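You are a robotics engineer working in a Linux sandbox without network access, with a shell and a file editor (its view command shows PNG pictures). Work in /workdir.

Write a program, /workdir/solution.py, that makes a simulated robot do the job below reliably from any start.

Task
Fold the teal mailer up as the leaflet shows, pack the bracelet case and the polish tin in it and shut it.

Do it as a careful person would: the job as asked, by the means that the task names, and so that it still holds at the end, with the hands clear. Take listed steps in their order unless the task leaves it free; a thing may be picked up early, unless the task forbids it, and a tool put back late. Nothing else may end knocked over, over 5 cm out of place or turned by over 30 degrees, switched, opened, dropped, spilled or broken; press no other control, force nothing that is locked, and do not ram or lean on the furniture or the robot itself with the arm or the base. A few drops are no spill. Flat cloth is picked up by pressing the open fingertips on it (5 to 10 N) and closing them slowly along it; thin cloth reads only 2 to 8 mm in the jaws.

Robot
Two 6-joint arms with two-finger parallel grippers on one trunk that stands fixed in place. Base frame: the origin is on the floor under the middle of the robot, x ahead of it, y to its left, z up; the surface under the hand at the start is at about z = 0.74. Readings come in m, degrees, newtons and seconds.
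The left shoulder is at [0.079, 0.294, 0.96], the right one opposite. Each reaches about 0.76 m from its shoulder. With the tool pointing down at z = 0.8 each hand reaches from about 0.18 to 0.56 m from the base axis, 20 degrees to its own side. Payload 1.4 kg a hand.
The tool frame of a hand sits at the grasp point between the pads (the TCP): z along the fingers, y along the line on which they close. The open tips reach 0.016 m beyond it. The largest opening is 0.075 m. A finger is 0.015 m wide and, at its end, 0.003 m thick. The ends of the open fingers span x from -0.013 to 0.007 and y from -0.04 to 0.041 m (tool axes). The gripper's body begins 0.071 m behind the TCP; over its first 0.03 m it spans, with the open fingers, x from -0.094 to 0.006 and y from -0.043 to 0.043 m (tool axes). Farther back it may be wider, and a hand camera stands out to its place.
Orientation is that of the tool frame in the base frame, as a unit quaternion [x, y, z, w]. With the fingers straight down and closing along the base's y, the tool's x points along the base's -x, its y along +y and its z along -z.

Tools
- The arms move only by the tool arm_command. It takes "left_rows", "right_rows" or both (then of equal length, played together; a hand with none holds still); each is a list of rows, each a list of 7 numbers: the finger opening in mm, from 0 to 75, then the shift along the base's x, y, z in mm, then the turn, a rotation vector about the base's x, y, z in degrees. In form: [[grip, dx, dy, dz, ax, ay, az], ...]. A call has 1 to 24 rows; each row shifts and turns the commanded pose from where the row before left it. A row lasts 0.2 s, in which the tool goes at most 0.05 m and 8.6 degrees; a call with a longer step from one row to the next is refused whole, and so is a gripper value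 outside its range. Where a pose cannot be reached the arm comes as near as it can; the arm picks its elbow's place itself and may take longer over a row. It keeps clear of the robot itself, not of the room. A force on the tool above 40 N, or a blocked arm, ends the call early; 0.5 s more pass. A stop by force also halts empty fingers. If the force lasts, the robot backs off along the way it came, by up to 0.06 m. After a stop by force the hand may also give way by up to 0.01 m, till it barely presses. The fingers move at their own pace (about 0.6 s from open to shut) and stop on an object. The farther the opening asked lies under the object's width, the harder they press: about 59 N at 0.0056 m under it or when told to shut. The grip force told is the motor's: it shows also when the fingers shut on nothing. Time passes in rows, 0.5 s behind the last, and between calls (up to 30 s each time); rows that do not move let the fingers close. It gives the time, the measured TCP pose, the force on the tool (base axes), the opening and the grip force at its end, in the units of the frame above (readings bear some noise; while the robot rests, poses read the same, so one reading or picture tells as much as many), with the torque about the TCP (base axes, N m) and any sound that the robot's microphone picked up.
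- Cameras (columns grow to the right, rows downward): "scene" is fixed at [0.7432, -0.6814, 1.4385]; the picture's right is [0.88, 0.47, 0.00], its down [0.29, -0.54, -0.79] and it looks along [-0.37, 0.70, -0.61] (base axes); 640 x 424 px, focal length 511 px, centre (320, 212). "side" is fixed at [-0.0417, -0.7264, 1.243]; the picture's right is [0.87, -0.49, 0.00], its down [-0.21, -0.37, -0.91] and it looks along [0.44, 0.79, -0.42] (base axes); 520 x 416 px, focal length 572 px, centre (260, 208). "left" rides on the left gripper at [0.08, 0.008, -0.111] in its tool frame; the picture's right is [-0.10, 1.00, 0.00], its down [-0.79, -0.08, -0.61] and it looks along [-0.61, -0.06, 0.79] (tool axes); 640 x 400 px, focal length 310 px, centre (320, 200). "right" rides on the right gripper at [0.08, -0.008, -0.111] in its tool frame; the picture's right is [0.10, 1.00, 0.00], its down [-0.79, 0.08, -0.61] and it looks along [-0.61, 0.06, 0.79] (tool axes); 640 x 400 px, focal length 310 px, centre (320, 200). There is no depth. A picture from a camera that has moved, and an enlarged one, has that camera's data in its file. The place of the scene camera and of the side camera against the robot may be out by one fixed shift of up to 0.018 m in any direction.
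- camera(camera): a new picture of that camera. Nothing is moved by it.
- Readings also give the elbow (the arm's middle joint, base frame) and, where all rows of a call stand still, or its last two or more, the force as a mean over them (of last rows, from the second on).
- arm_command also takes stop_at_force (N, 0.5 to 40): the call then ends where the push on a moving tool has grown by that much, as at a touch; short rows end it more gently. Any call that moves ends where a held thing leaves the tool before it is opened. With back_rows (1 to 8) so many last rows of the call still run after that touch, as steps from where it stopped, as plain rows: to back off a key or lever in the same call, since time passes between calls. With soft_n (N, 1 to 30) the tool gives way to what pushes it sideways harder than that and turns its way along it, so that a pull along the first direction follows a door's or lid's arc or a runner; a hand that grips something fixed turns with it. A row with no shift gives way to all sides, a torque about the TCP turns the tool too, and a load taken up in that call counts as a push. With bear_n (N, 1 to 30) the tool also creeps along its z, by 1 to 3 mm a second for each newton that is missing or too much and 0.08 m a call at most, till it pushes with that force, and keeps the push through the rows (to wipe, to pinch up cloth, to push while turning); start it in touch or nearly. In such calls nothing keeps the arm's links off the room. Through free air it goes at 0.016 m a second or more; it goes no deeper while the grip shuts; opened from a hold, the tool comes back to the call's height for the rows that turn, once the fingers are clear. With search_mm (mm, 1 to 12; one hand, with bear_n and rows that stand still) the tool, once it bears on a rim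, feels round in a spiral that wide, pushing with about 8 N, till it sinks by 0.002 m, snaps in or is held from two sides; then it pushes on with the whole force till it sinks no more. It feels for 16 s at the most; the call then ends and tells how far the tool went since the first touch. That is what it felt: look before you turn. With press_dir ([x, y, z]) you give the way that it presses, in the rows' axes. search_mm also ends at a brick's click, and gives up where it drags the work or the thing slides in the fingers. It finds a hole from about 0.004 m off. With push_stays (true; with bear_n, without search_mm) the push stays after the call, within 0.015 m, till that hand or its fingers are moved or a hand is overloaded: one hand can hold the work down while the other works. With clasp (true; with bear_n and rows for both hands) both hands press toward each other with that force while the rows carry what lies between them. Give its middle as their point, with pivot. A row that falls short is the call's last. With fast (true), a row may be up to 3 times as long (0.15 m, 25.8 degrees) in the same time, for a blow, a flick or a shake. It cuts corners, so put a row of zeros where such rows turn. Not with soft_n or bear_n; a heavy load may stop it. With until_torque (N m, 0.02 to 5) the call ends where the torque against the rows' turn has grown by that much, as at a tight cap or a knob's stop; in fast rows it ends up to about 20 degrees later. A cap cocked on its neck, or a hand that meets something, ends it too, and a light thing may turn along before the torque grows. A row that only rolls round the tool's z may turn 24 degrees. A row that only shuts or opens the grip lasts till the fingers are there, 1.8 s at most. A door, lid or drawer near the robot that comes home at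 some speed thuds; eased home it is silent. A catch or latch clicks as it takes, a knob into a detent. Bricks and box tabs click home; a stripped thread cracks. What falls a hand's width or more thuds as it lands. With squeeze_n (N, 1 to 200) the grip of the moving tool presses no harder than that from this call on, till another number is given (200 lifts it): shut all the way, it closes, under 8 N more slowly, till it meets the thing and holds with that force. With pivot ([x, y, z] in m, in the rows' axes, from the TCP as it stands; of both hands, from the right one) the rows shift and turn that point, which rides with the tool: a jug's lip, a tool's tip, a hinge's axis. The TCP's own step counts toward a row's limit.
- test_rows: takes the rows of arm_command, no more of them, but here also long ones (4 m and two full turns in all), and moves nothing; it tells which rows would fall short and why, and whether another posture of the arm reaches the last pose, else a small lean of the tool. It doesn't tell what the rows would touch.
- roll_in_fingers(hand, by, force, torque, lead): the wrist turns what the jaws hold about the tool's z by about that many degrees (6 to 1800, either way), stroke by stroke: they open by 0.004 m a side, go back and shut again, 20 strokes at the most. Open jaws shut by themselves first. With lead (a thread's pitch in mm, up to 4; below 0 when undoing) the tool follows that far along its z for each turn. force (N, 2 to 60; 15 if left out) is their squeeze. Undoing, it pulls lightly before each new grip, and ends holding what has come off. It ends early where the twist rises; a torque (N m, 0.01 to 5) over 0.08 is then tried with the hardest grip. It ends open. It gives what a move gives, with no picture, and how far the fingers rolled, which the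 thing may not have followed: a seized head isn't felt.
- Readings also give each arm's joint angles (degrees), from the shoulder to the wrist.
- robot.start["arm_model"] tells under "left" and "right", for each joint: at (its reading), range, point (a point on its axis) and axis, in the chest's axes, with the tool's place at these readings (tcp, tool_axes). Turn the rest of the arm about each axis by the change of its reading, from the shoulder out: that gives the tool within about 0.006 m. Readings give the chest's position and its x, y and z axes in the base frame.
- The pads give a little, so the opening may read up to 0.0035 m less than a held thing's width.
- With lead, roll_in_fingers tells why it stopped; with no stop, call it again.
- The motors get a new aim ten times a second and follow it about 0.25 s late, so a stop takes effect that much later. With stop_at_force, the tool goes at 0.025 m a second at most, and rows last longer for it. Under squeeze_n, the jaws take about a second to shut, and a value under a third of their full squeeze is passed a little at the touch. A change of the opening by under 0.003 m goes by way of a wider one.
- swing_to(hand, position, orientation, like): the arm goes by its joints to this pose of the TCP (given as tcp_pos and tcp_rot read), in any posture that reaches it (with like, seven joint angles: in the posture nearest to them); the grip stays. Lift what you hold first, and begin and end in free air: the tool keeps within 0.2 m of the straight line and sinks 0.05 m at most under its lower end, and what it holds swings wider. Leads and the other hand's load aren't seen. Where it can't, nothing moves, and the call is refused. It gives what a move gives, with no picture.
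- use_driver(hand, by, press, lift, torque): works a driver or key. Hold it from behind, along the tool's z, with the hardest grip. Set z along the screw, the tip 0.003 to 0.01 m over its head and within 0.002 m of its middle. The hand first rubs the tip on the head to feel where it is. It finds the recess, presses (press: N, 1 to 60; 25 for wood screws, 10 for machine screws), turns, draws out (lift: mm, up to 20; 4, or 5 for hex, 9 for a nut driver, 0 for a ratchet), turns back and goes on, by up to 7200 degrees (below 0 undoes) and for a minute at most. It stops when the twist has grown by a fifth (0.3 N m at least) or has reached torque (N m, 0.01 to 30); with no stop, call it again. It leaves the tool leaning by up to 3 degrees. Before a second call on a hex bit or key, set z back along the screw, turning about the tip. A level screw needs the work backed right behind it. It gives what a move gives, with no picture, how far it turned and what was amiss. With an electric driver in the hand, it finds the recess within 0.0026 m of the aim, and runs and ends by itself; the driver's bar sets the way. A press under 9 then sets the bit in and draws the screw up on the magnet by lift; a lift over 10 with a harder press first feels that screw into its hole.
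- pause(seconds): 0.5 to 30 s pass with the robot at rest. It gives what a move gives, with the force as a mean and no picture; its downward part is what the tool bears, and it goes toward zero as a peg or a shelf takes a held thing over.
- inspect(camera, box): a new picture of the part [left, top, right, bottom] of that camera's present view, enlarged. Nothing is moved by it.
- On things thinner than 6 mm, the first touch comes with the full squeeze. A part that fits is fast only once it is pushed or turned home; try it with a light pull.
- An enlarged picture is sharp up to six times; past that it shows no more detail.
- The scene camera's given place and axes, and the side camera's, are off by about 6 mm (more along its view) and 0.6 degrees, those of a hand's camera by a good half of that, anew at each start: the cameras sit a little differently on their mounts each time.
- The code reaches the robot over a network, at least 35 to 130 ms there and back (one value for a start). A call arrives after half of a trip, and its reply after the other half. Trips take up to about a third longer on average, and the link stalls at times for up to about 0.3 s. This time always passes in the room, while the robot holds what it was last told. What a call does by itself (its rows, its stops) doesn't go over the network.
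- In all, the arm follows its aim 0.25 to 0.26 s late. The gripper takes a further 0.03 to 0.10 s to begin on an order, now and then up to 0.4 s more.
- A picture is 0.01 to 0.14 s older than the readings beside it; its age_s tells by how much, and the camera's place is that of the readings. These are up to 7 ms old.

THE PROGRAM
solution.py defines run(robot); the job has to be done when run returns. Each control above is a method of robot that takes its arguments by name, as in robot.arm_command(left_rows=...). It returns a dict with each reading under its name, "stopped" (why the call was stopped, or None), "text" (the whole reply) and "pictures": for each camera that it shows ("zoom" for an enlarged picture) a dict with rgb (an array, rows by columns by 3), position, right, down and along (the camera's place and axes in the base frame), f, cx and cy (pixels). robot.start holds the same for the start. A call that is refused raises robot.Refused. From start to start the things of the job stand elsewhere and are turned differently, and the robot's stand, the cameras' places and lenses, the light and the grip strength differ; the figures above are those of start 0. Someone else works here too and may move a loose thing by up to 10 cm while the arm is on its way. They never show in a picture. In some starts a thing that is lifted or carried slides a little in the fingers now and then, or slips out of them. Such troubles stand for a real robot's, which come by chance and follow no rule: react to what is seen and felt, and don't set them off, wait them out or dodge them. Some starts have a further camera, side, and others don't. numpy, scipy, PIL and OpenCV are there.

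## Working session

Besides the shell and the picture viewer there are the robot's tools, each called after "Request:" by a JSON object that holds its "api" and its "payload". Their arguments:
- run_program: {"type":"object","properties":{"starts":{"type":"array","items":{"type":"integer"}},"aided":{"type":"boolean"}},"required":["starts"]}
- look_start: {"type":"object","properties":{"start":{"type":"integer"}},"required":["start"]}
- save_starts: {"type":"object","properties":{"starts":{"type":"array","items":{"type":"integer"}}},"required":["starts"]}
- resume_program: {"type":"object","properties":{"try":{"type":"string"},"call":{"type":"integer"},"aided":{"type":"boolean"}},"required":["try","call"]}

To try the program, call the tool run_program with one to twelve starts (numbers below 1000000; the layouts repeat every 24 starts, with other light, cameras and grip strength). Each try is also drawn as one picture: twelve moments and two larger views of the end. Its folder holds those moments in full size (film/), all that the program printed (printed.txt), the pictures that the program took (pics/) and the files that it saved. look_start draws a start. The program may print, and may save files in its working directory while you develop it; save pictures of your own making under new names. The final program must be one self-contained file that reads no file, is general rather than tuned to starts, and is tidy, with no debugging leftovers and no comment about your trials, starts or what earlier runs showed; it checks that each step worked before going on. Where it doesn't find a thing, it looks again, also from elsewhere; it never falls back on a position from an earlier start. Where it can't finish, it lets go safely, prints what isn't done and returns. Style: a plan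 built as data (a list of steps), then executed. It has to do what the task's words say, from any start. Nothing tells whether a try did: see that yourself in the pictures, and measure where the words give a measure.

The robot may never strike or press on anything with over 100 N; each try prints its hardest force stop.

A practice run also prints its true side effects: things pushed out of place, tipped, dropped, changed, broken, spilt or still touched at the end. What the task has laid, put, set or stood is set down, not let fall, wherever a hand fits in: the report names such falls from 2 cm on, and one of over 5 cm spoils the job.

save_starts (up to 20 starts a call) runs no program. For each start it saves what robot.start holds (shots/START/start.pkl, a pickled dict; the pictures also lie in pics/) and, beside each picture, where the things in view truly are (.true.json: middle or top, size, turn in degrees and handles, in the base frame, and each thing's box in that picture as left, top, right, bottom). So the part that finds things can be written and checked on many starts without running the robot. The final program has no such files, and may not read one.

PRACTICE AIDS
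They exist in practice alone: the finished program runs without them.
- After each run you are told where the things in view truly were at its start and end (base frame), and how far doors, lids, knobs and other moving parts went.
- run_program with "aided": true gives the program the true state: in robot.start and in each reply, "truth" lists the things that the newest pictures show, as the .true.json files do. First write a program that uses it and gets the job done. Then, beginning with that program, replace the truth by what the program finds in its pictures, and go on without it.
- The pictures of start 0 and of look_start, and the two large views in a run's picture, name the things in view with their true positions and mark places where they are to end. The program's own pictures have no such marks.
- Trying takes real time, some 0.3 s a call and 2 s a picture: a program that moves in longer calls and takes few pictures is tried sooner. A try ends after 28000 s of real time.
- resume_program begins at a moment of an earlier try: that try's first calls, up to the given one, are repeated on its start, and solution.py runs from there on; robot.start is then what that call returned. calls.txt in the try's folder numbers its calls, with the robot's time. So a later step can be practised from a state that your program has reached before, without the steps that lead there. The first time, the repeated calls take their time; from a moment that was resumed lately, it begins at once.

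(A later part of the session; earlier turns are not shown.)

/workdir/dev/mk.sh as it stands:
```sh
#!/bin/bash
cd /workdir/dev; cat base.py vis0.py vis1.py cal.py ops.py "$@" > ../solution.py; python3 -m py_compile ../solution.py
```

Request:
{"api": "run_program", "payload": {"starts": [0,5,6,12,21,22], "aided": true}}

```text
start 0: the program ran to its end; ended at 732 s after 555 calls; force stops 0; side effects: none; picture: runs/074_start0/film.png
truly, at the start (base frame, m): teal mailer middle [0.433, 0.014, 0.741], turned 171.0 degrees; bracelet case middle [0.419, 0.403, 0.748], turned 59.0 degrees; teal mailer inside top [0.433, 0.013, 0.742], turned 171.0 degrees; polish tin middle [0.448, -0.279, 0.75], turned -34.0 degrees; teal mailer right front ear middle [0.334, 0.122, 0.741], turned to -0.0 degrees (shut 90.0, open 0.0); teal mailer inner wall middle [0.457, 0.166, 0.741], turned to -0.0 degrees (shut 90.0, open 0.0); teal mailer wall top middle [0.452, 0.136, 0.741], turned to -0.0 degrees (shut 90.0, open 0.0); teal mailer front wall middle [0.447, 0.106, 0.741], turned to -0.0 degrees (shut 90.0, open 0.0); teal mailer right side middle [0.32, 0.031, 0.741], turned to -0.0 degrees (shut 90.0, open 0.0); teal mailer left front ear middle [0.56, 0.087, 0.741], turned to -0.0 degrees (shut 90.0, open 0.0); copper face plate middle [0.45, -0.6, 0.747], turned -90.0 degrees; teal mailer right back ear middle [0.306, -0.059, 0.741], turned to 0.0 degrees (shut 90.0, open 0.0); teal mailer lid flap middle [0.393, -0.251, 0.741], turned to -0.0 degrees (shut 90.0, open 0.0); teal mailer back wall middle [0.419, -0.078, 0.741], turned to -0.0 degrees (shut 90.0, open 0.0); teal mailer left side middle [0.547, -0.004, 0.741], turned to 0.0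 degrees (shut 90.0, open 0.0); teal mailer right lid wing middle [0.302, -0.155, 0.741], turned to 0.0 degrees (shut 90.0, open 0.0)
truly, at the end (base frame, m): teal mailer middle [0.416, 0.163, 0.741], turned -179.0 degrees; teal mailer wall top middle [0.415, 0.226, 0.798], turned to 89.0 degrees (shut 90.0, open 0.0); teal mailer front wall middle [0.415, 0.228, 0.77], turned to 89.5 degrees (shut 90.0, open 0.0); teal mailer inner wall middle [0.415, 0.223, 0.77], turned to 90.3 degrees (shut 90.0, open 0.0); teal mailer lid flap middle [0.415, 0.219, 0.769], turned to 85.8 degrees (shut 90.0, open 0.0); teal mailer right lid wing middle [0.338, 0.158, 0.775], turned to 101.3 degrees (shut 90.0, open 0.0); teal mailer lid middle [0.416, 0.158, 0.796], turned to 94.1 degrees (shut 90.0, open 0.0); teal mailer right side middle [0.33, 0.161, 0.77], turned to 89.7 degrees (shut 90.0, open 0.0); teal mailer left lid wing middle [0.497, 0.162, 0.774], turned to 95.0 degrees (shut 90.0, open 0.0); teal mailer left side middle [0.503, 0.165, 0.77], turned to 89.6 degrees (shut 90.0, open 0.0); teal mailer right back ear middle [0.361, 0.099, 0.769], turned to 89.5 degrees (shut 90.0, open 0.0); teal mailer back wall middle [0.418, 0.097, 0.77], turned to 88.0 degrees (shut 90.0, open 0.0); teal mailer left back ear middle [0.475, 0.102, 0.769], turned to 89.5 degrees (shut 90.0, open 0.0); copper face plate middle [0.45, -0.6, 0.747], turned -90.0 degrees
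truly, parts that move: teal mailer right front ear turns from 90 (shut) to 0 (open) degrees: -0 at the start, -6.4 to 156.4 on the way, 89.6 at the end; teal mailer inner wall turns from 90 (shut) to 0 (open) degrees: -0 at the start, -0 to 106.2 on the way, 90.3 at the end; teal mailer wall top turns from 90 (shut) to 0 (open) degrees: -0 at the start, -0 to 102.8 on the way, 89 at the end; teal mailer front wall turns from 90 (shut) to 0 (open) degrees: -0 at the start, -0.1 to 91 on the way, 89.5 at the end; teal mailer right side turns from 90 (shut) to 0 (open) degrees: -0 at the start, -0 to 143.3 on the way, 89.7 at the end; teal mailer left front ear turns from 90 (shut) to 0 (open) degrees: -0 at the start, -3.5 to 153.6 on the way, 89.6 at the end; teal mailer right back ear turns from 90 (shut) to 0 (open) degrees: 0 at the start, -6.4 to 158.1 on the way, 89.5 at the end; teal mailer lid flap turns from 90 (shut) to 0 (open) degrees: -0 at the start, -0 to 121.9 on the way, 85.8 at the end

start 5: the program ran to its end; ended at 821 s after 657 calls; force stops 0; side effects: none; picture: runs/074_start5/film.png
truly, at the start (base frame, m): teal mailer middle [0.37, 0.046, 0.741], turned -3.0 degrees; bracelet case middle [0.614, 0.385, 0.748], turned 66.0 degrees; teal mailer inside top [0.37, 0.047, 0.742], turned -3.0 degrees; polish tin middle [0.549, -0.308, 0.748], turned 100.0 degrees; teal mailer back wall middle [0.374, 0.139, 0.741], turned to -0.0 degrees (shut 90.0, open 0.0); teal mailer lid middle [0.378, 0.228, 0.741], turned to 0.0 degrees (shut 90.0, open 0.0); teal mailer left back ear middle [0.26, 0.143, 0.741], turned to 0.0 degrees (shut 90.0, open 0.0); teal mailer left lid wing middle [0.275, 0.237, 0.741], turned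 to 0.0 degrees (shut 90.0, open 0.0); teal mailer right back ear middle [0.488, 0.132, 0.741], turned to 0.0 degrees (shut 90.0, open 0.0); teal mailer right lid wing middle [0.482, 0.227, 0.741], turned to 0.0 degrees (shut 90.0, open 0.0); teal mailer lid flap middle [0.382, 0.314, 0.741], turned to -0.0 degrees (shut 90.0, open 0.0); teal mailer left side middle [0.256, 0.051, 0.741], turned to -0.0 degrees (shut 90.0, open 0.0); teal mailer right side middle [0.484, 0.041, 0.741], turned to -0.0 degrees (shut 90.0, open 0.0); teal mailer front wall middle [0.366, -0.047, 0.741], turned to -0.0 degrees (shut 90.0, open 0.0); teal mailer left front ear middle [0.252, -0.04, 0.741], turned to -0.0 degrees (shut 90.0, open 0.0); teal mailer wall top middle [0.364, -0.078, 0.741], turned to -0.0 degrees (shut 90.0, open 0.0)
truly, at the end (base frame, m): teal mailer wall top middle [0.423, -0.226, 0.798], turned to 95.8 degrees (shut 90.0, open 0.0); teal mailer front wall middle [0.423, -0.228, 0.77], turned to 89.6 degrees (shut 90.0, open 0.0); teal mailer inner wall middle [0.423, -0.223, 0.769], turned to 83.4 degrees (shut 90.0, open 0.0); teal mailer lid flap middle [0.423, -0.22, 0.768], turned to 85.1 degrees (shut 90.0, open 0.0); teal mailer left lid wing middle [0.345, -0.16, 0.774], turned to 101.3 degrees (shut 90.0, open 0.0); teal mailer left side middle [0.338, -0.163, 0.77], turned to 90.3 degrees (shut 90.0, open 0.0); teal mailer lid middle [0.424, -0.158, 0.795], turned to 94.8 degrees (shut 90.0, open 0.0); teal mailer right lid wing middle [0.505, -0.161, 0.774], turned to 94.4 degrees (shut 90.0, open 0.0); teal mailer right side middle [0.51, -0.164, 0.77], turned to 89.7 degrees (shut 90.0, open 0.0); teal mailer back wall middle [0.424, -0.098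, 0.77], turned to 88.0 degrees (shut 90.0, open 0.0); copper face plate middle [0.45, -0.6, 0.747], turned -90.0 degrees
truly, parts that move: teal mailer back wall turns from 90 (shut) to 0 (open) degrees: -0 at the start, -10.9 to 90.5 on the way, 88 at the end; teal mailer lid turns from 90 (shut) to 0 (open) degrees: 0 at the start, -0.7 to 94.8 on the way, 94.8 at the end; teal mailer left back ear turns from 90 (shut) to 0 (open) degrees: 0 at the start, -13.6 to 154.3 on the way, 89.5 at the end; teal mailer left lid wing turns from 90 (shut) to 0 (open) degrees: 0 at the start, -1.9 to 172 on the way, 101.3 at the end; teal mailer right back ear turns from 90 (shut) to 0 (open) degrees: 0 at the start, -3.5 to 158.5 on the way, 89.7 at the end; teal mailer right lid wing turns from 90 (shut) to 0 (open) degrees: 0 at the start, 0 to 159.6 on the way, 94.4 at the end; teal mailer lid flap turns from 90 (shut) to 0 (open) degrees: -0 at the start, -0 to 118.4 on the way, 85.1 at the end; teal mailer left side turns from 90 (shut) to 0 (open) degrees: -0 at the start, -0 to 147.4 on the way, 90.3 at the end
FAILED 26 press the lid shut it did not take

start 6: the program ran to its end; ended at 960 s after 712 calls; force stops 0; side effects: none; picture: runs/074_start6/film.png
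truly, at the start (base frame, m): teal mailer middle [0.503, 0.014, 0.741], turned 158.0 degrees; bracelet case middle [0.576, 0.343, 0.748], turned 15.0 degrees; teal mailer inside top [0.503, 0.013, 0.742], turned 158.0 degrees; polish tin middle [0.442, -0.44, 0.748], turned -177.0 degrees; teal mailer right lid wing middle [0.336, -0.119, 0.741], turned to 0.0 degrees (shut 90.0, open 0.0); teal mailer lid flap middle [0.401, -0.234, 0.741], turned to -0.0 degrees (shut 90.0, open 0.0); teal mailer lid middle [0.434, -0.155, 0.741], turned to -0.0 degrees (shut 90.0, open 0.0); teal mailer right back ear middle [0.363, -0.027, 0.741], turned to 0.0 degrees (shut 90.0, open 0.0); teal mailer back wall middle [0.468, -0.072, 0.741], turned to -0.0 degrees (shut 90.0, open 0.0); teal mailer left lid wing middle [0.528, -0.198, 0.741], turned to 0.0 degrees (shut 90.0, open 0.0); teal mailer right side middle [0.397, 0.058, 0.741], turned to -0.0 degrees (shut 90.0, open 0.0); teal mailer left back ear middle [0.574, -0.114, 0.741], turned to 0.0 degrees (shut 90.0, open 0.0); teal mailer right front ear middle [0.432, 0.142, 0.741], turned to -0.0 degrees (shut 90.0, open 0.0); teal mailer left side middle [0.609, -0.03, 0.741], turned to -0.0 degrees (shut 90.0, open 0.0); teal mailer front wall middle [0.539, 0.1, 0.741], turned to -0.0 degrees (shut 90.0, open 0.0)
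truly, at the end (base frame, m): teal mailer middle [0.448, 0.158, 0.741], turned -177.0 degrees; teal mailer wall top middle [0.445, 0.22, 0.798], turned to 90.8 degrees (shut 90.0, open 0.0); teal mailer right front ear middle [0.389, 0.217, 0.769], turned to 89.6 degrees (shut 90.0, open 0.0); teal mailer front wall middle [0.445, 0.223, 0.77], turned to 89.5 degrees (shut 90.0, open 0.0); teal mailer inner wall middle [0.445, 0.217, 0.77], turned to 88.5 degrees (shut 90.0, open 0.0); teal mailer lid flap middle [0.445, 0.214, 0.768], turned to 85.2 degrees (shut 90.0, open 0.0); teal mailer right lid wing middle [0.369, 0.151, 0.774], turned to 98.5 degrees (shut 90.0, open 0.0); teal mailer right side middle [0.363, 0.153, 0.77], turned to 90.3 degrees (shut 90.0, open 0.0); teal mailer left front ear middle [0.502, 0.223, 0.769], turned to 89.6 degrees (shut 90.0, open 0.0); teal mailer lid middle [0.449, 0.152, 0.795], turned to 94.7 degrees (shut 90.0, open 0.0); teal mailer right back ear middle [0.395, 0.094, 0.769], turned to 91.6 degrees (shut 90.0, open 0.0); teal mailer left lid wing middle [0.53, 0.159, 0.773], turned to 92.2 degrees (shut 90.0, open 0.0); teal mailer left side middle [0.534, 0.162, 0.77], turned to 89.7 degrees (shut 90.0, open 0.0); teal mailer back wall middle [0.452, 0.092, 0.77], turned to 88.1 degrees (shut 90.0, open 0.0)
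truly, parts that move: teal mailer right lid wing turns from 90 (shut) to 0 (open) degrees: 0 at the start, -1.8 to 166.7 on the way, 98.5 at the end; teal mailer lid flap turns from 90 (shut) to 0 (open) degrees: -0 at the start, -0 to 116 on the way, 85.2 at the end; teal mailer lid turns from 90 (shut) to 0 (open) degrees: -0 at the start, -0.7 to 94.7 on the way, 94.7 at the end; teal mailer right back ear turns from 90 (shut) to 0 (open) degrees: 0 at the start, -11.1 to 164.6 on the way, 91.6 at the end; teal mailer back wall turns from 90 (shut) to 0 (open) degrees: -0 at the start, -14.5 to 90.5 on the way, 88.1 at the end; teal mailer left lid wing turns from 90 (shut) to 0 (open) degrees: 0 at the start, 0 to 159.2 on the way, 92.2 at the end; teal mailer right side turns from 90 (shut) to 0 (open) degrees: -0 at the start, -0 to 146.1 on the way, 90.3 at the end; teal mailer left back ear turns from 90 (shut) to 0 (open) degrees: 0 at the start, -4.9 to 156.9 on the way, 91.5 at the end

start 12: the program ran to its end; ended at 904 s after 704 calls; force stops 0; side effects: none; picture: runs/074_start12/film.png
truly, at the start (base frame, m): teal mailer middle [0.465, -0.106, 0.741], turned -22.0 degrees; bracelet case middle [0.559, 0.333, 0.748], turned -121.0 degrees; teal mailer inside top [0.466, -0.105, 0.742], turned -22.0 degrees; polish tin middle [0.396, -0.386, 0.748], turned -83.0 degrees; teal mailer left front ear middle [0.325, -0.147, 0.741], turned to -0.0 degrees (shut 90.0, open 0.0); teal mailer wall top middle [0.418, -0.221, 0.741], turned to -0.0 degrees (shut 90.0, open 0.0); teal mailer front wall middle [0.43, -0.192, 0.741], turned to -0.0 degrees (shut 90.0, open 0.0); teal mailer inner wall middle [0.407, -0.249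, 0.741], turned to -0.0 degrees (shut 90.0, open 0.0); teal mailer left side middle [0.359, -0.062, 0.741], turned to -0.0 degrees (shut 90.0, open 0.0); teal mailer right front ear middle [0.537, -0.234, 0.741], turned to -0.0 degrees (shut 90.0, open 0.0); teal mailer left back ear middle [0.394, 0.022, 0.741], turned to 0.0 degrees (shut 90.0, open 0.0); teal mailer back wall middle [0.501, -0.019, 0.741], turned to -0.0 degrees (shut 90.0, open 0.0); teal mailer right side middle [0.571, -0.149, 0.741], turned to -0.0 degrees (shut 90.0, open 0.0); teal mailer right back ear middle [0.606, -0.064, 0.741], turned to 0.0 degrees (shut 90.0, open 0.0); teal mailer left lid wing middle [0.439, 0.106, 0.741], turned to 0.0 degrees (shut 90.0, open 0.0); teal mailer lid middle [0.534, 0.063, 0.741], turned to -0.0 degrees (shut 90.0, open 0.0)
truly, at the end (base frame, m): teal mailer middle [0.416, -0.16, 0.741], turned 1.0 degrees; teal mailer wall top middle [0.418, -0.223, 0.798], turned to 89.2 degrees (shut 90.0, open 0.0); teal mailer left front ear middle [0.361, -0.224, 0.769], turned to 89.6 degrees (shut 90.0, open 0.0); teal mailer front wall middle [0.418, -0.225, 0.77], turned to 89.5 degrees (shut 90.0, open 0.0); teal mailer inner wall middle [0.417, -0.22, 0.77], turned to 90.1 degrees (shut 90.0, open 0.0); teal mailer lid flap middle [0.417, -0.217, 0.769], turned to 85.9 degrees (shut 90.0, open 0.0); teal mailer left lid wing middle [0.338, -0.159, 0.775], turned to 101.4 degrees (shut 90.0, open 0.0); teal mailer left side middle [0.33, -0.162, 0.77], turned to 89.6 degrees (shut 90.0, open 0.0); teal mailer right front ear middle [0.474, -0.222, 0.769], turned to 89.6 degrees (shut 90.0, open 0.0); teal mailer lid middle [0.416, -0.155, 0.796],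 turned to 94.0 degrees (shut 90.0, open 0.0); teal mailer left back ear middle [0.358, -0.099, 0.769], turned to 89.7 degrees (shut 90.0, open 0.0); teal mailer right lid wing middle [0.5, -0.156, 0.774], turned to 88.2 degrees (shut 90.0, open 0.0); teal mailer right side middle [0.503, -0.159, 0.77], turned to 89.6 degrees (shut 90.0, open 0.0); teal mailer back wall middle [0.415, -0.095, 0.77], turned to 88.0 degrees (shut 90.0, open 0.0); teal mailer right back ear middle [0.472, -0.097, 0.769], turned to 90.1 degrees (shut 90.0, open 0.0); copper face plate middle [0.45, -0.7, 0.747], turned -90.0 degrees
truly, parts that move: teal mailer left front ear turns from 90 (shut) to 0 (open) degrees: -0 at the start, -12.6 to 154.4 on the way, 89.6 at the end; teal mailer wall top turns from 90 (shut) to 0 (open) degrees: -0 at the start, -0 to 99.3 on the way, 89.2 at the end; teal mailer front wall turns from 90 (shut) to 0 (open) degrees: -0 at the start, -0.2 to 90.5 on the way, 89.5 at the end; teal mailer inner wall turns from 90 (shut) to 0 (open) degrees: -0 at the start, -0 to 99.2 on the way, 90.1 at the end; teal mailer left side turns from 90 (shut) to 0 (open) degrees: -0 at the start, -0 to 147 on the way, 89.6 at the end; teal mailer right front ear turns from 90 (shut) to 0 (open) degrees: -0 at the start, -2.7 to 155.3 on the way, 89.6 at the end; teal mailer left back ear turns from 90 (shut) to 0 (open) degrees: 0 at the start, -12.8 to 153.4 on the way, 89.7 at the end; teal mailer back wall turns from 90 (shut) to 0 (open) degrees: -0 at the start, -10.6 to 90.5 on the way, 88 at the end

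start 21: the program ran to its end; ended at 842 s after 647 calls; force stops 0; side effects: none; picture: runs/074_start21/film.png
truly, at the start (base frame, m): teal mailer middle [0.383, -0.03, 0.741], turned -144.0 degrees; bracelet case middle [0.354, 0.333, 0.748], turned -7.0 degrees; teal mailer inside top [0.384, -0.031, 0.742], turned -144.0 degrees; polish tin middle [0.476, -0.294, 0.75], turned 5.0 degrees; teal mailer inner wall middle [0.293, 0.095, 0.741], turned to -0.0 degrees (shut 90.0, open 0.0); teal mailer wall top middle [0.311, 0.071, 0.741], turned to -0.0 degrees (shut 90.0, open 0.0); teal mailer front wall middle [0.329, 0.045, 0.741], turned to -0.0 degrees (shut 90.0, open 0.0); teal mailer left front ear middle [0.423, 0.111, 0.741], turned to -0.0 degrees (shut 90.0, open 0.0); teal mailer right front ear middle [0.237, -0.022, 0.741], turned to -0.0 degrees (shut 90.0, open 0.0); teal mailer left side middle [0.476, 0.036, 0.741], turned to -0.0 degrees (shut 90.0, open 0.0); teal mailer right side middle [0.29, -0.097, 0.741], turned to 0.0 degrees (shut 90.0, open 0.0); teal mailer back wall middle [0.437, -0.106, 0.741], turned to 0.0 degrees (shut 90.0, open 0.0); copper face plate middle [0.4, -0.65, 0.747], turned -90.0 degrees; teal mailer left back ear middle [0.529, -0.038, 0.741], turned to -0.0 degrees (shut 90.0, open 0.0); teal mailer right back ear middle [0.343, -0.171, 0.741], turned to 0.0 degrees (shut 90.0, open 0.0); teal mailer right lid wing middle [0.407, -0.242, 0.741], turned to 0.0 degrees (shut 90.0, open 0.0)
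truly, at the end (base frame, m): teal mailer wall top middle [0.407, 0.233, 0.798], turned to 88.5 degrees (shut 90.0, open 0.0); teal mailer right front ear middle [0.35, 0.227, 0.769], turned to 89.6 degrees (shut 90.0, open 0.0); teal mailer front wall middle [0.407, 0.235, 0.77], turned to 89.5 degrees (shut 90.0, open 0.0); teal mailer inner wall middle [0.407, 0.23, 0.77], turned to 90.9 degrees (shut 90.0, open 0.0); teal mailer lid flap middle [0.408, 0.226, 0.768], turned to 85.2 degrees (shut 90.0, open 0.0); teal mailer left front ear middle [0.463, 0.239, 0.769], turned to 89.6 degrees (shut 90.0, open 0.0); teal mailer lid middle [0.414, 0.165, 0.795], turned to 94.5 degrees (shut 90.0, open 0.0); teal mailer right lid wing middle [0.334, 0.159, 0.774], turned to 96.5 degrees (shut 90.0, open 0.0); teal mailer right side middle [0.328, 0.161, 0.77], turned to 89.6 degrees (shut 90.0, open 0.0); teal mailer left lid wing middle [0.495, 0.176, 0.774], turned to 91.7 degrees (shut 90.0, open 0.0); teal mailer left side middle [0.499, 0.18, 0.77], turned to 89.6 degrees (shut 90.0, open 0.0); teal mailer back wall middle [0.42, 0.105, 0.77], turned to 88.0 degrees (shut 90.0, open 0.0); copper face plate middle [0.4, -0.65, 0.747], turned -90.0 degrees
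truly, parts that move: teal mailer inner wall turns from 90 (shut) to 0 (open) degrees: -0 at the start, -0 to 102.7 on the way, 90.9 at the end; teal mailer wall top turns from 90 (shut) to 0 (open) degrees: -0 at the start, -0 to 100.3 on the way, 88.5 at the end; teal mailer front wall turns from 90 (shut) to 0 (open) degrees: -0 at the start, -0.1 to 91.2 on the way, 89.5 at the end; teal mailer left front ear turns from 90 (shut) to 0 (open) degrees: -0 at the start, -3 to 157 on the way, 89.6 at the end; teal mailer right front ear turns from 90 (shut) to 0 (open) degrees: -0 at the start, -9.4 to 146 on the way, 89.6 at the end; teal mailer left side turns from 90 (shut) to 0 (open) degrees: -0 at the start, -0 to 140.4 on the way, 89.6 at the end; teal mailer right side turns from 90 (shut) to 0 (open) degrees: 0 at the start, 0 to 145.4 on the way, 89.6 at the end; teal mailer back wall turns from 90 (shut) to 0 (open) degrees: 0 at the start, -10.7 to 90.4 on the way, 88 at the end

start 22: the program ran to its end; ended at 794 s after 636 calls; force stops 0; side effects: none; picture: runs/074_start22/film.png
truly, at the start (base frame, m): teal mailer middle [0.39, -0.061, 0.741], turned -179.0 degrees; bracelet case middle [0.285, 0.264, 0.748], turned -115.0 degrees; teal mailer inside top [0.39, -0.062, 0.742], turned -179.0 degrees; polish tin middle [0.242, -0.418, 0.748], turned 7.0 degrees; teal mailer right lid wing middle [0.288, -0.248, 0.741], turned to 0.0 degrees (shut 90.0, open 0.0); teal mailer right front ear middle [0.275, 0.03, 0.741], turned to -0.0 degrees (shut 90.0, open 0.0); teal mailer lid middle [0.392, -0.243, 0.741], turned to -0.0 degrees (shut 90.0, open 0.0); teal mailer wall top middle [0.389, 0.063, 0.741], turned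 to -0.0 degrees (shut 90.0, open 0.0); teal mailer inner wall middle [0.388, 0.094, 0.741], turned to -0.0 degrees (shut 90.0, open 0.0); teal mailer front wall middle [0.389, 0.033, 0.741], turned to -0.0 degrees (shut 90.0, open 0.0); teal mailer back wall middle [0.391, -0.154, 0.741], turned to -0.0 degrees (shut 90.0, open 0.0); teal mailer right back ear middle [0.276, -0.153, 0.741], turned to 0.0 degrees (shut 90.0, open 0.0); teal mailer lid flap middle [0.392, -0.329, 0.741], turned to -0.0 degrees (shut 90.0, open 0.0); teal mailer right side middle [0.275, -0.062, 0.741], turned to -0.0 degrees (shut 90.0, open 0.0); teal mailer left lid wing middle [0.495, -0.246, 0.741], turned to 0.0 degrees (shut 90.0, open 0.0); teal mailer left back ear middle [0.505, -0.151, 0.741], turned to 0.0 degrees (shut 90.0, open 0.0)
truly, at the end (base frame, m): teal mailer middle [0.405, 0.184, 0.741], turned 180.0 degrees; teal mailer wall top middle [0.405, 0.247, 0.798], turned to 91.0 degrees (shut 90.0, open 0.0); teal mailer front wall middle [0.405, 0.249, 0.77], turned to 89.5 degrees (shut 90.0, open 0.0); teal mailer inner wall middle [0.405, 0.244, 0.77], turned to 88.2 degrees (shut 90.0, open 0.0); teal mailer right lid wing middle [0.326, 0.182, 0.774], turned to 100.5 degrees (shut 90.0, open 0.0); teal mailer right side middle [0.319, 0.185, 0.77], turned to 89.9 degrees (shut 90.0, open 0.0); teal mailer lid middle [0.405, 0.179, 0.795], turned to 94.8 degrees (shut 90.0, open 0.0); teal mailer right back ear middle [0.348, 0.122, 0.769], turned to 89.5 degrees (shut 90.0, open 0.0); teal mailer left side middle [0.491, 0.184, 0.77], turned to 90.2 degrees (shut 90.0, open 0.0); teal mailer back wall middle [0.405, 0.119, 0.77], turned to 88.0 degrees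 (shut 90.0, open 0.0); copper face plate middle [0.35, -0.7, 0.747], turned -90.0 degrees
truly, parts that move: teal mailer right lid wing turns from 90 (shut) to 0 (open) degrees: 0 at the start, -1 to 171.8 on the way, 100.5 at the end; teal mailer right front ear turns from 90 (shut) to 0 (open) degrees: -0 at the start, -12.1 to 155 on the way, 89.6 at the end; teal mailer lid turns from 90 (shut) to 0 (open) degrees: -0 at the start, -0.8 to 94.8 on the way, 94.8 at the end; teal mailer wall top turns from 90 (shut) to 0 (open) degrees: -0 at the start, -0.2 to 99.8 on the way, 91 at the end; teal mailer inner wall turns from 90 (shut) to 0 (open) degrees: -0 at the start, -0 to 99.5 on the way, 88.2 at the end; teal mailer front wall turns from 90 (shut) to 0 (open) degrees: -0 at the start, -0.1 to 90.5 on the way, 89.5 at the end; teal mailer back wall turns from 90 (shut) to 0 (open) degrees: -0 at the start, -11.1 to 90.5 on the way, 88 at the end; teal mailer right back ear turns from 90 (shut) to 0 (open) degrees: 0 at the start, -12.4 to 154.5 on the way, 89.5 at the end
```

View /workdir/runs/074_start5/film.png

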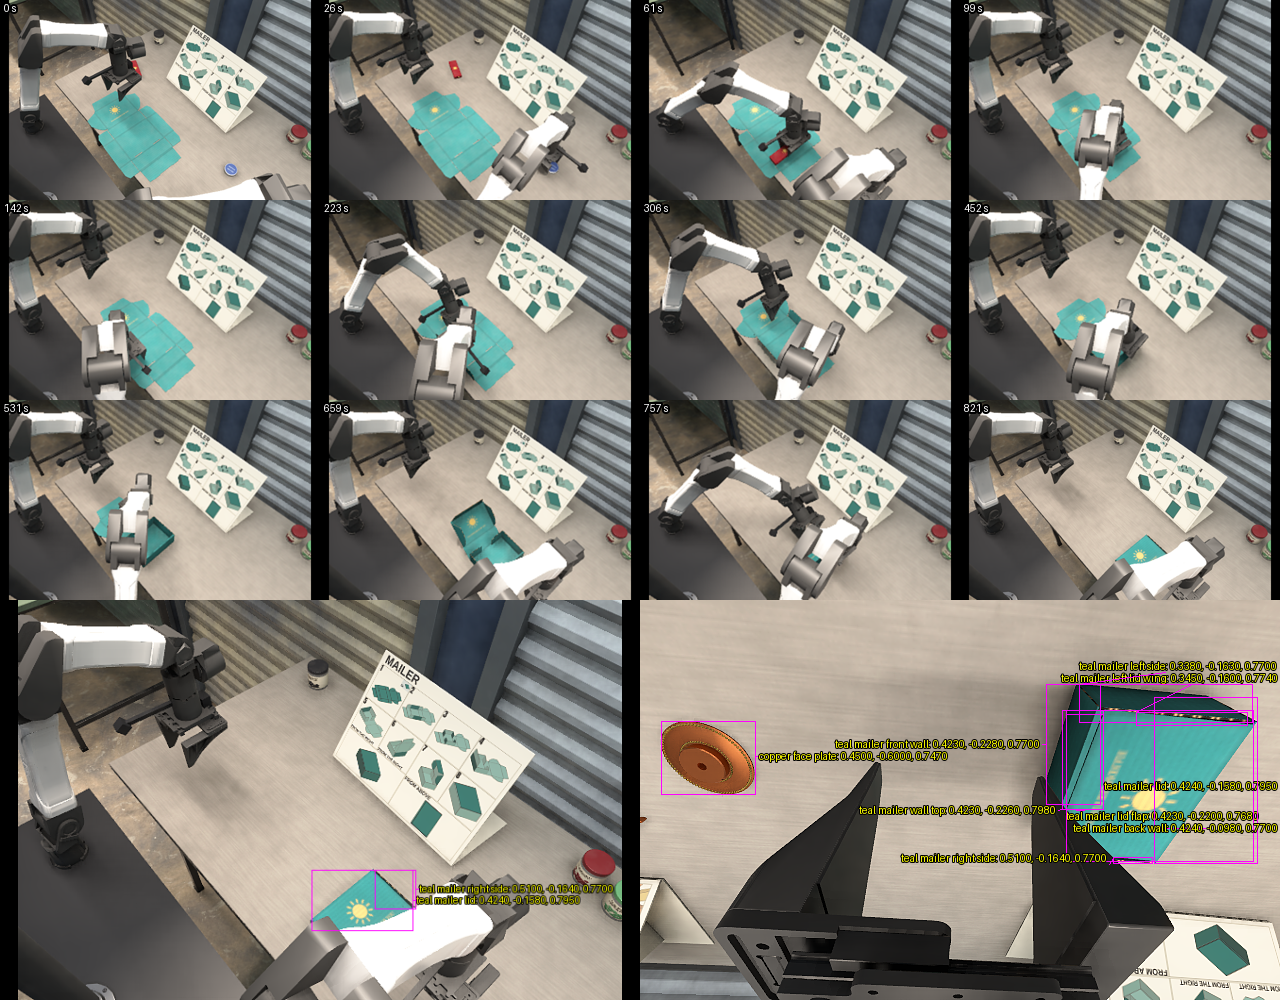

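```bash
cd /workdir; cp -r src src_bak_074; for s in 0 5 6 12 21 22; do echo "== $s"; awk '/^## /{if(n)printf "%s:%d/%ds ", k, n, t2-t; k=$2; split($NF,a,"="); t=a[2]; n=0} /^saved/{t2=$4} /scan|shapes/{} />> (peak|hoisted|up|straight|g42|upright|pinched|set|cradle|home)/{n++} END{print ""}' runs/074_start$s/log.txt; grep -E "!!|boxed|search|resync|stopped" runs/074_start$s/log.txt | cut -c1-120; done; cat runs/074_start5/printed.txt | tail -8 | cut -c1-300
```

```text
== 0
1:2/50s 3:1/48s 4:1/27s 5:1/29s 7:1/25s 8:1/25s 9:1/28s 10:1/25s 11:1/23s 12:1/15s 14:1/29s 15:1/28s 16:1/34s 17:1/18s 18:1/33s 19:1/25s 20:1/38s 21:1/35s 22:1/29s 23:1/24s 24:1/27s 25:1/53s 
   boxed left 95.8 59.0 91.9 0.0
   boxed scene 100.0 100.0 96.8 0.0
   boxed side 61.3 41.6 96.2 0.0
== 5
1:3/105s 3:1/51s 4:1/28s 5:1/29s 7:1/29s 8:1/24s 9:1/28s 10:1/24s 11:1/24s 12:1/15s 14:1/27s 15:1/28s 16:1/32s 17:1/12s 18:1/33s 19:1/27s 20:1/37s 21:1/34s 22:1/28s 23:1/47s 24:1/26s 25:1/49s 
  [85] stopped in row 3 (right hand): the held thing left the tool; the commanded pose is now the measured one
!! trouble the fingers do not hold the bracelet case
  [488] stopped in row 2 (right hand): the held thing left the tool; the commanded pose is now the measured one
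!! trouble the fingers do not hold the bracelet case
   boxed right 97.7 63.7 90.7 0.0
   boxed scene 41.6 60.7 76.5 0.0
   boxed side 96.6 75.2 97.3 2.4
   boxed right 93.2 62.5 90.4 0.0
   boxed scene 30.8 57.1 77.9 0.0
   boxed side 97.7 76.9 97.1 5.2
!! FAILED 26 press the lid shut it did not take
== 6
1:2/54s 3:1/70s 4:2/57s 5:3/92s 7:1/25s 8:1/25s 9:1/33s 10:1/25s 11:1/28s 12:1/16s 14:1/30s 15:1/28s 16:1/36s 17:1/19s 18:2/73s 19:2/55s 20:1/37s 21:1/35s 22:1/30s 23:1/24s 24:1/26s 25:1/53s 
   resync left 16.5 2.1
   search 0.2 [  6. 446.  28.]
   search 0.5 [  6. 446.  28.]
   search 0.2 [  6. 458.  20.]
   search 0.5 [  6. 458.  20.]
   resync left 13.8 3.9
   boxed left 95.5 60.9 89.8 0.0
   boxed scene 100.0 100.0 94.4 0.0
   boxed side 0.5 50.8 100.0 0.0
== 12
1:2/78s 3:1/51s 4:1/28s 5:2/56s 7:1/24s 8:1/24s 9:1/27s 10:1/26s 11:1/23s 12:1/16s 14:1/28s 15:1/27s 16:1/33s 17:1/18s 18:3/96s 19:1/27s 20:1/37s 21:1/34s 22:1/29s 23:1/24s 24:1/25s 25:1/49s 
  [42] stopped in row 9 (left hand): the held thing left the tool; the commanded pose is now the measured one
!! trouble the fingers do not hold the bracelet case
   search 0.6 [-18. 394. -48.]
   search 0.3 [ -6. 390. -28.]
   boxed right 97.0 60.2 89.4 0.0
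   boxed scene 92.6 81.7 93.7 0.0
   boxed side 98.5 73.5 98.0 0.3
== 21
1:2/50s 3:1/109s 4:1/26s 5:2/54s 7:1/22s 8:1/24s 9:1/27s 10:1/23s 11:1/25s 12:1/16s 14:1/29s 15:1/27s 16:1/32s 17:1/17s 18:1/32s 19:1/27s 20:1/37s 21:1/33s 22:1/27s 23:1/22s 24:1/25s 25:1/49s 
   search 0.1 [-48. 542. -76.]
   search 0.4 [ 18. 390.  28.]
   boxed left 95.0 63.2 91.4 0.0
   boxed scene 51.2 69.0 93.1 0.0
   boxed side 98.4 46.8 96.7 0.6
== 22
1:3/79s 3:1/64s 4:1/27s 5:1/28s 7:1/24s 8:1/24s 9:1/28s 10:1/25s 11:1/25s 12:1/15s 14:1/29s 15:1/27s 16:1/34s 17:1/12s 18:1/34s 19:1/27s 20:1/38s 21:1/34s 22:1/28s 23:1/23s 24:1/25s 25:1/84s 
   boxed left 93.5 58.9 92.4 0.0
   boxed scene 41.2 45.5 99.9 3.0
   boxed side 73.2 64.4 99.0 0.0
FAILED 26 press the lid shut it did not take
```

```bash
cd /workdir; wc src/*; cat mk.sh; cat st.sh
```

```text
    87    337   2413 src/a_geom.py
   143    775   6926 src/b_robot.py
   181   1266   9778 src/c_card.py
   331   2197  18065 src/d_track.py
   622   4067  33838 src/e_ops.py
   141    853   7150 src/f_pack.py
   376   1970  18153 src/g_job.py
   102    437   6670 src/y_dev.py
  1983  11902 102993 total
#!/bin/bash
# mk.sh runfile [RUN:CALL ...]
cd /workdir/src; cat [a-g]_*.py y_dev.py /workdir/exp/lib.py /workdir/exp/$1.py > ../solution.py; shift
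echo "STATES=[]" >> ../solution.py
for a in "$@"; do echo "STATES.append('$(base64 -w0 ../runs/${a%:*}/state${a#*:}.pkl)')" >> ../solution.py; done
python3 -m py_compile ../solution.py; ls -la ../solution.py
#!/bin/bash
# st.sh START FIRSTSTEP LASTSTEP [maxlines] [pattern]: log of steps of last run (R=run)
cd /workdir; n=${R:-$(ls -d runs/*|tail -1|cut -c6-8)}
for s in ${1//,/ }; do echo "== $s"; awk -v f=$2 -v t=$3 '/^## /{k=$2} k>=f&&k<=t' runs/${n}_start$s/log.txt | grep -E "${5:-.}" | sed 's/ B\[.*//; s/  */ /g; s/ hand out of reach, approached as far as the arm can: row [0-9]* (row [0-9]*: / OOR /; s/\. / /g; s/\.\]/]/g' | cut -c1-150 | head -${4:-40}; done
```

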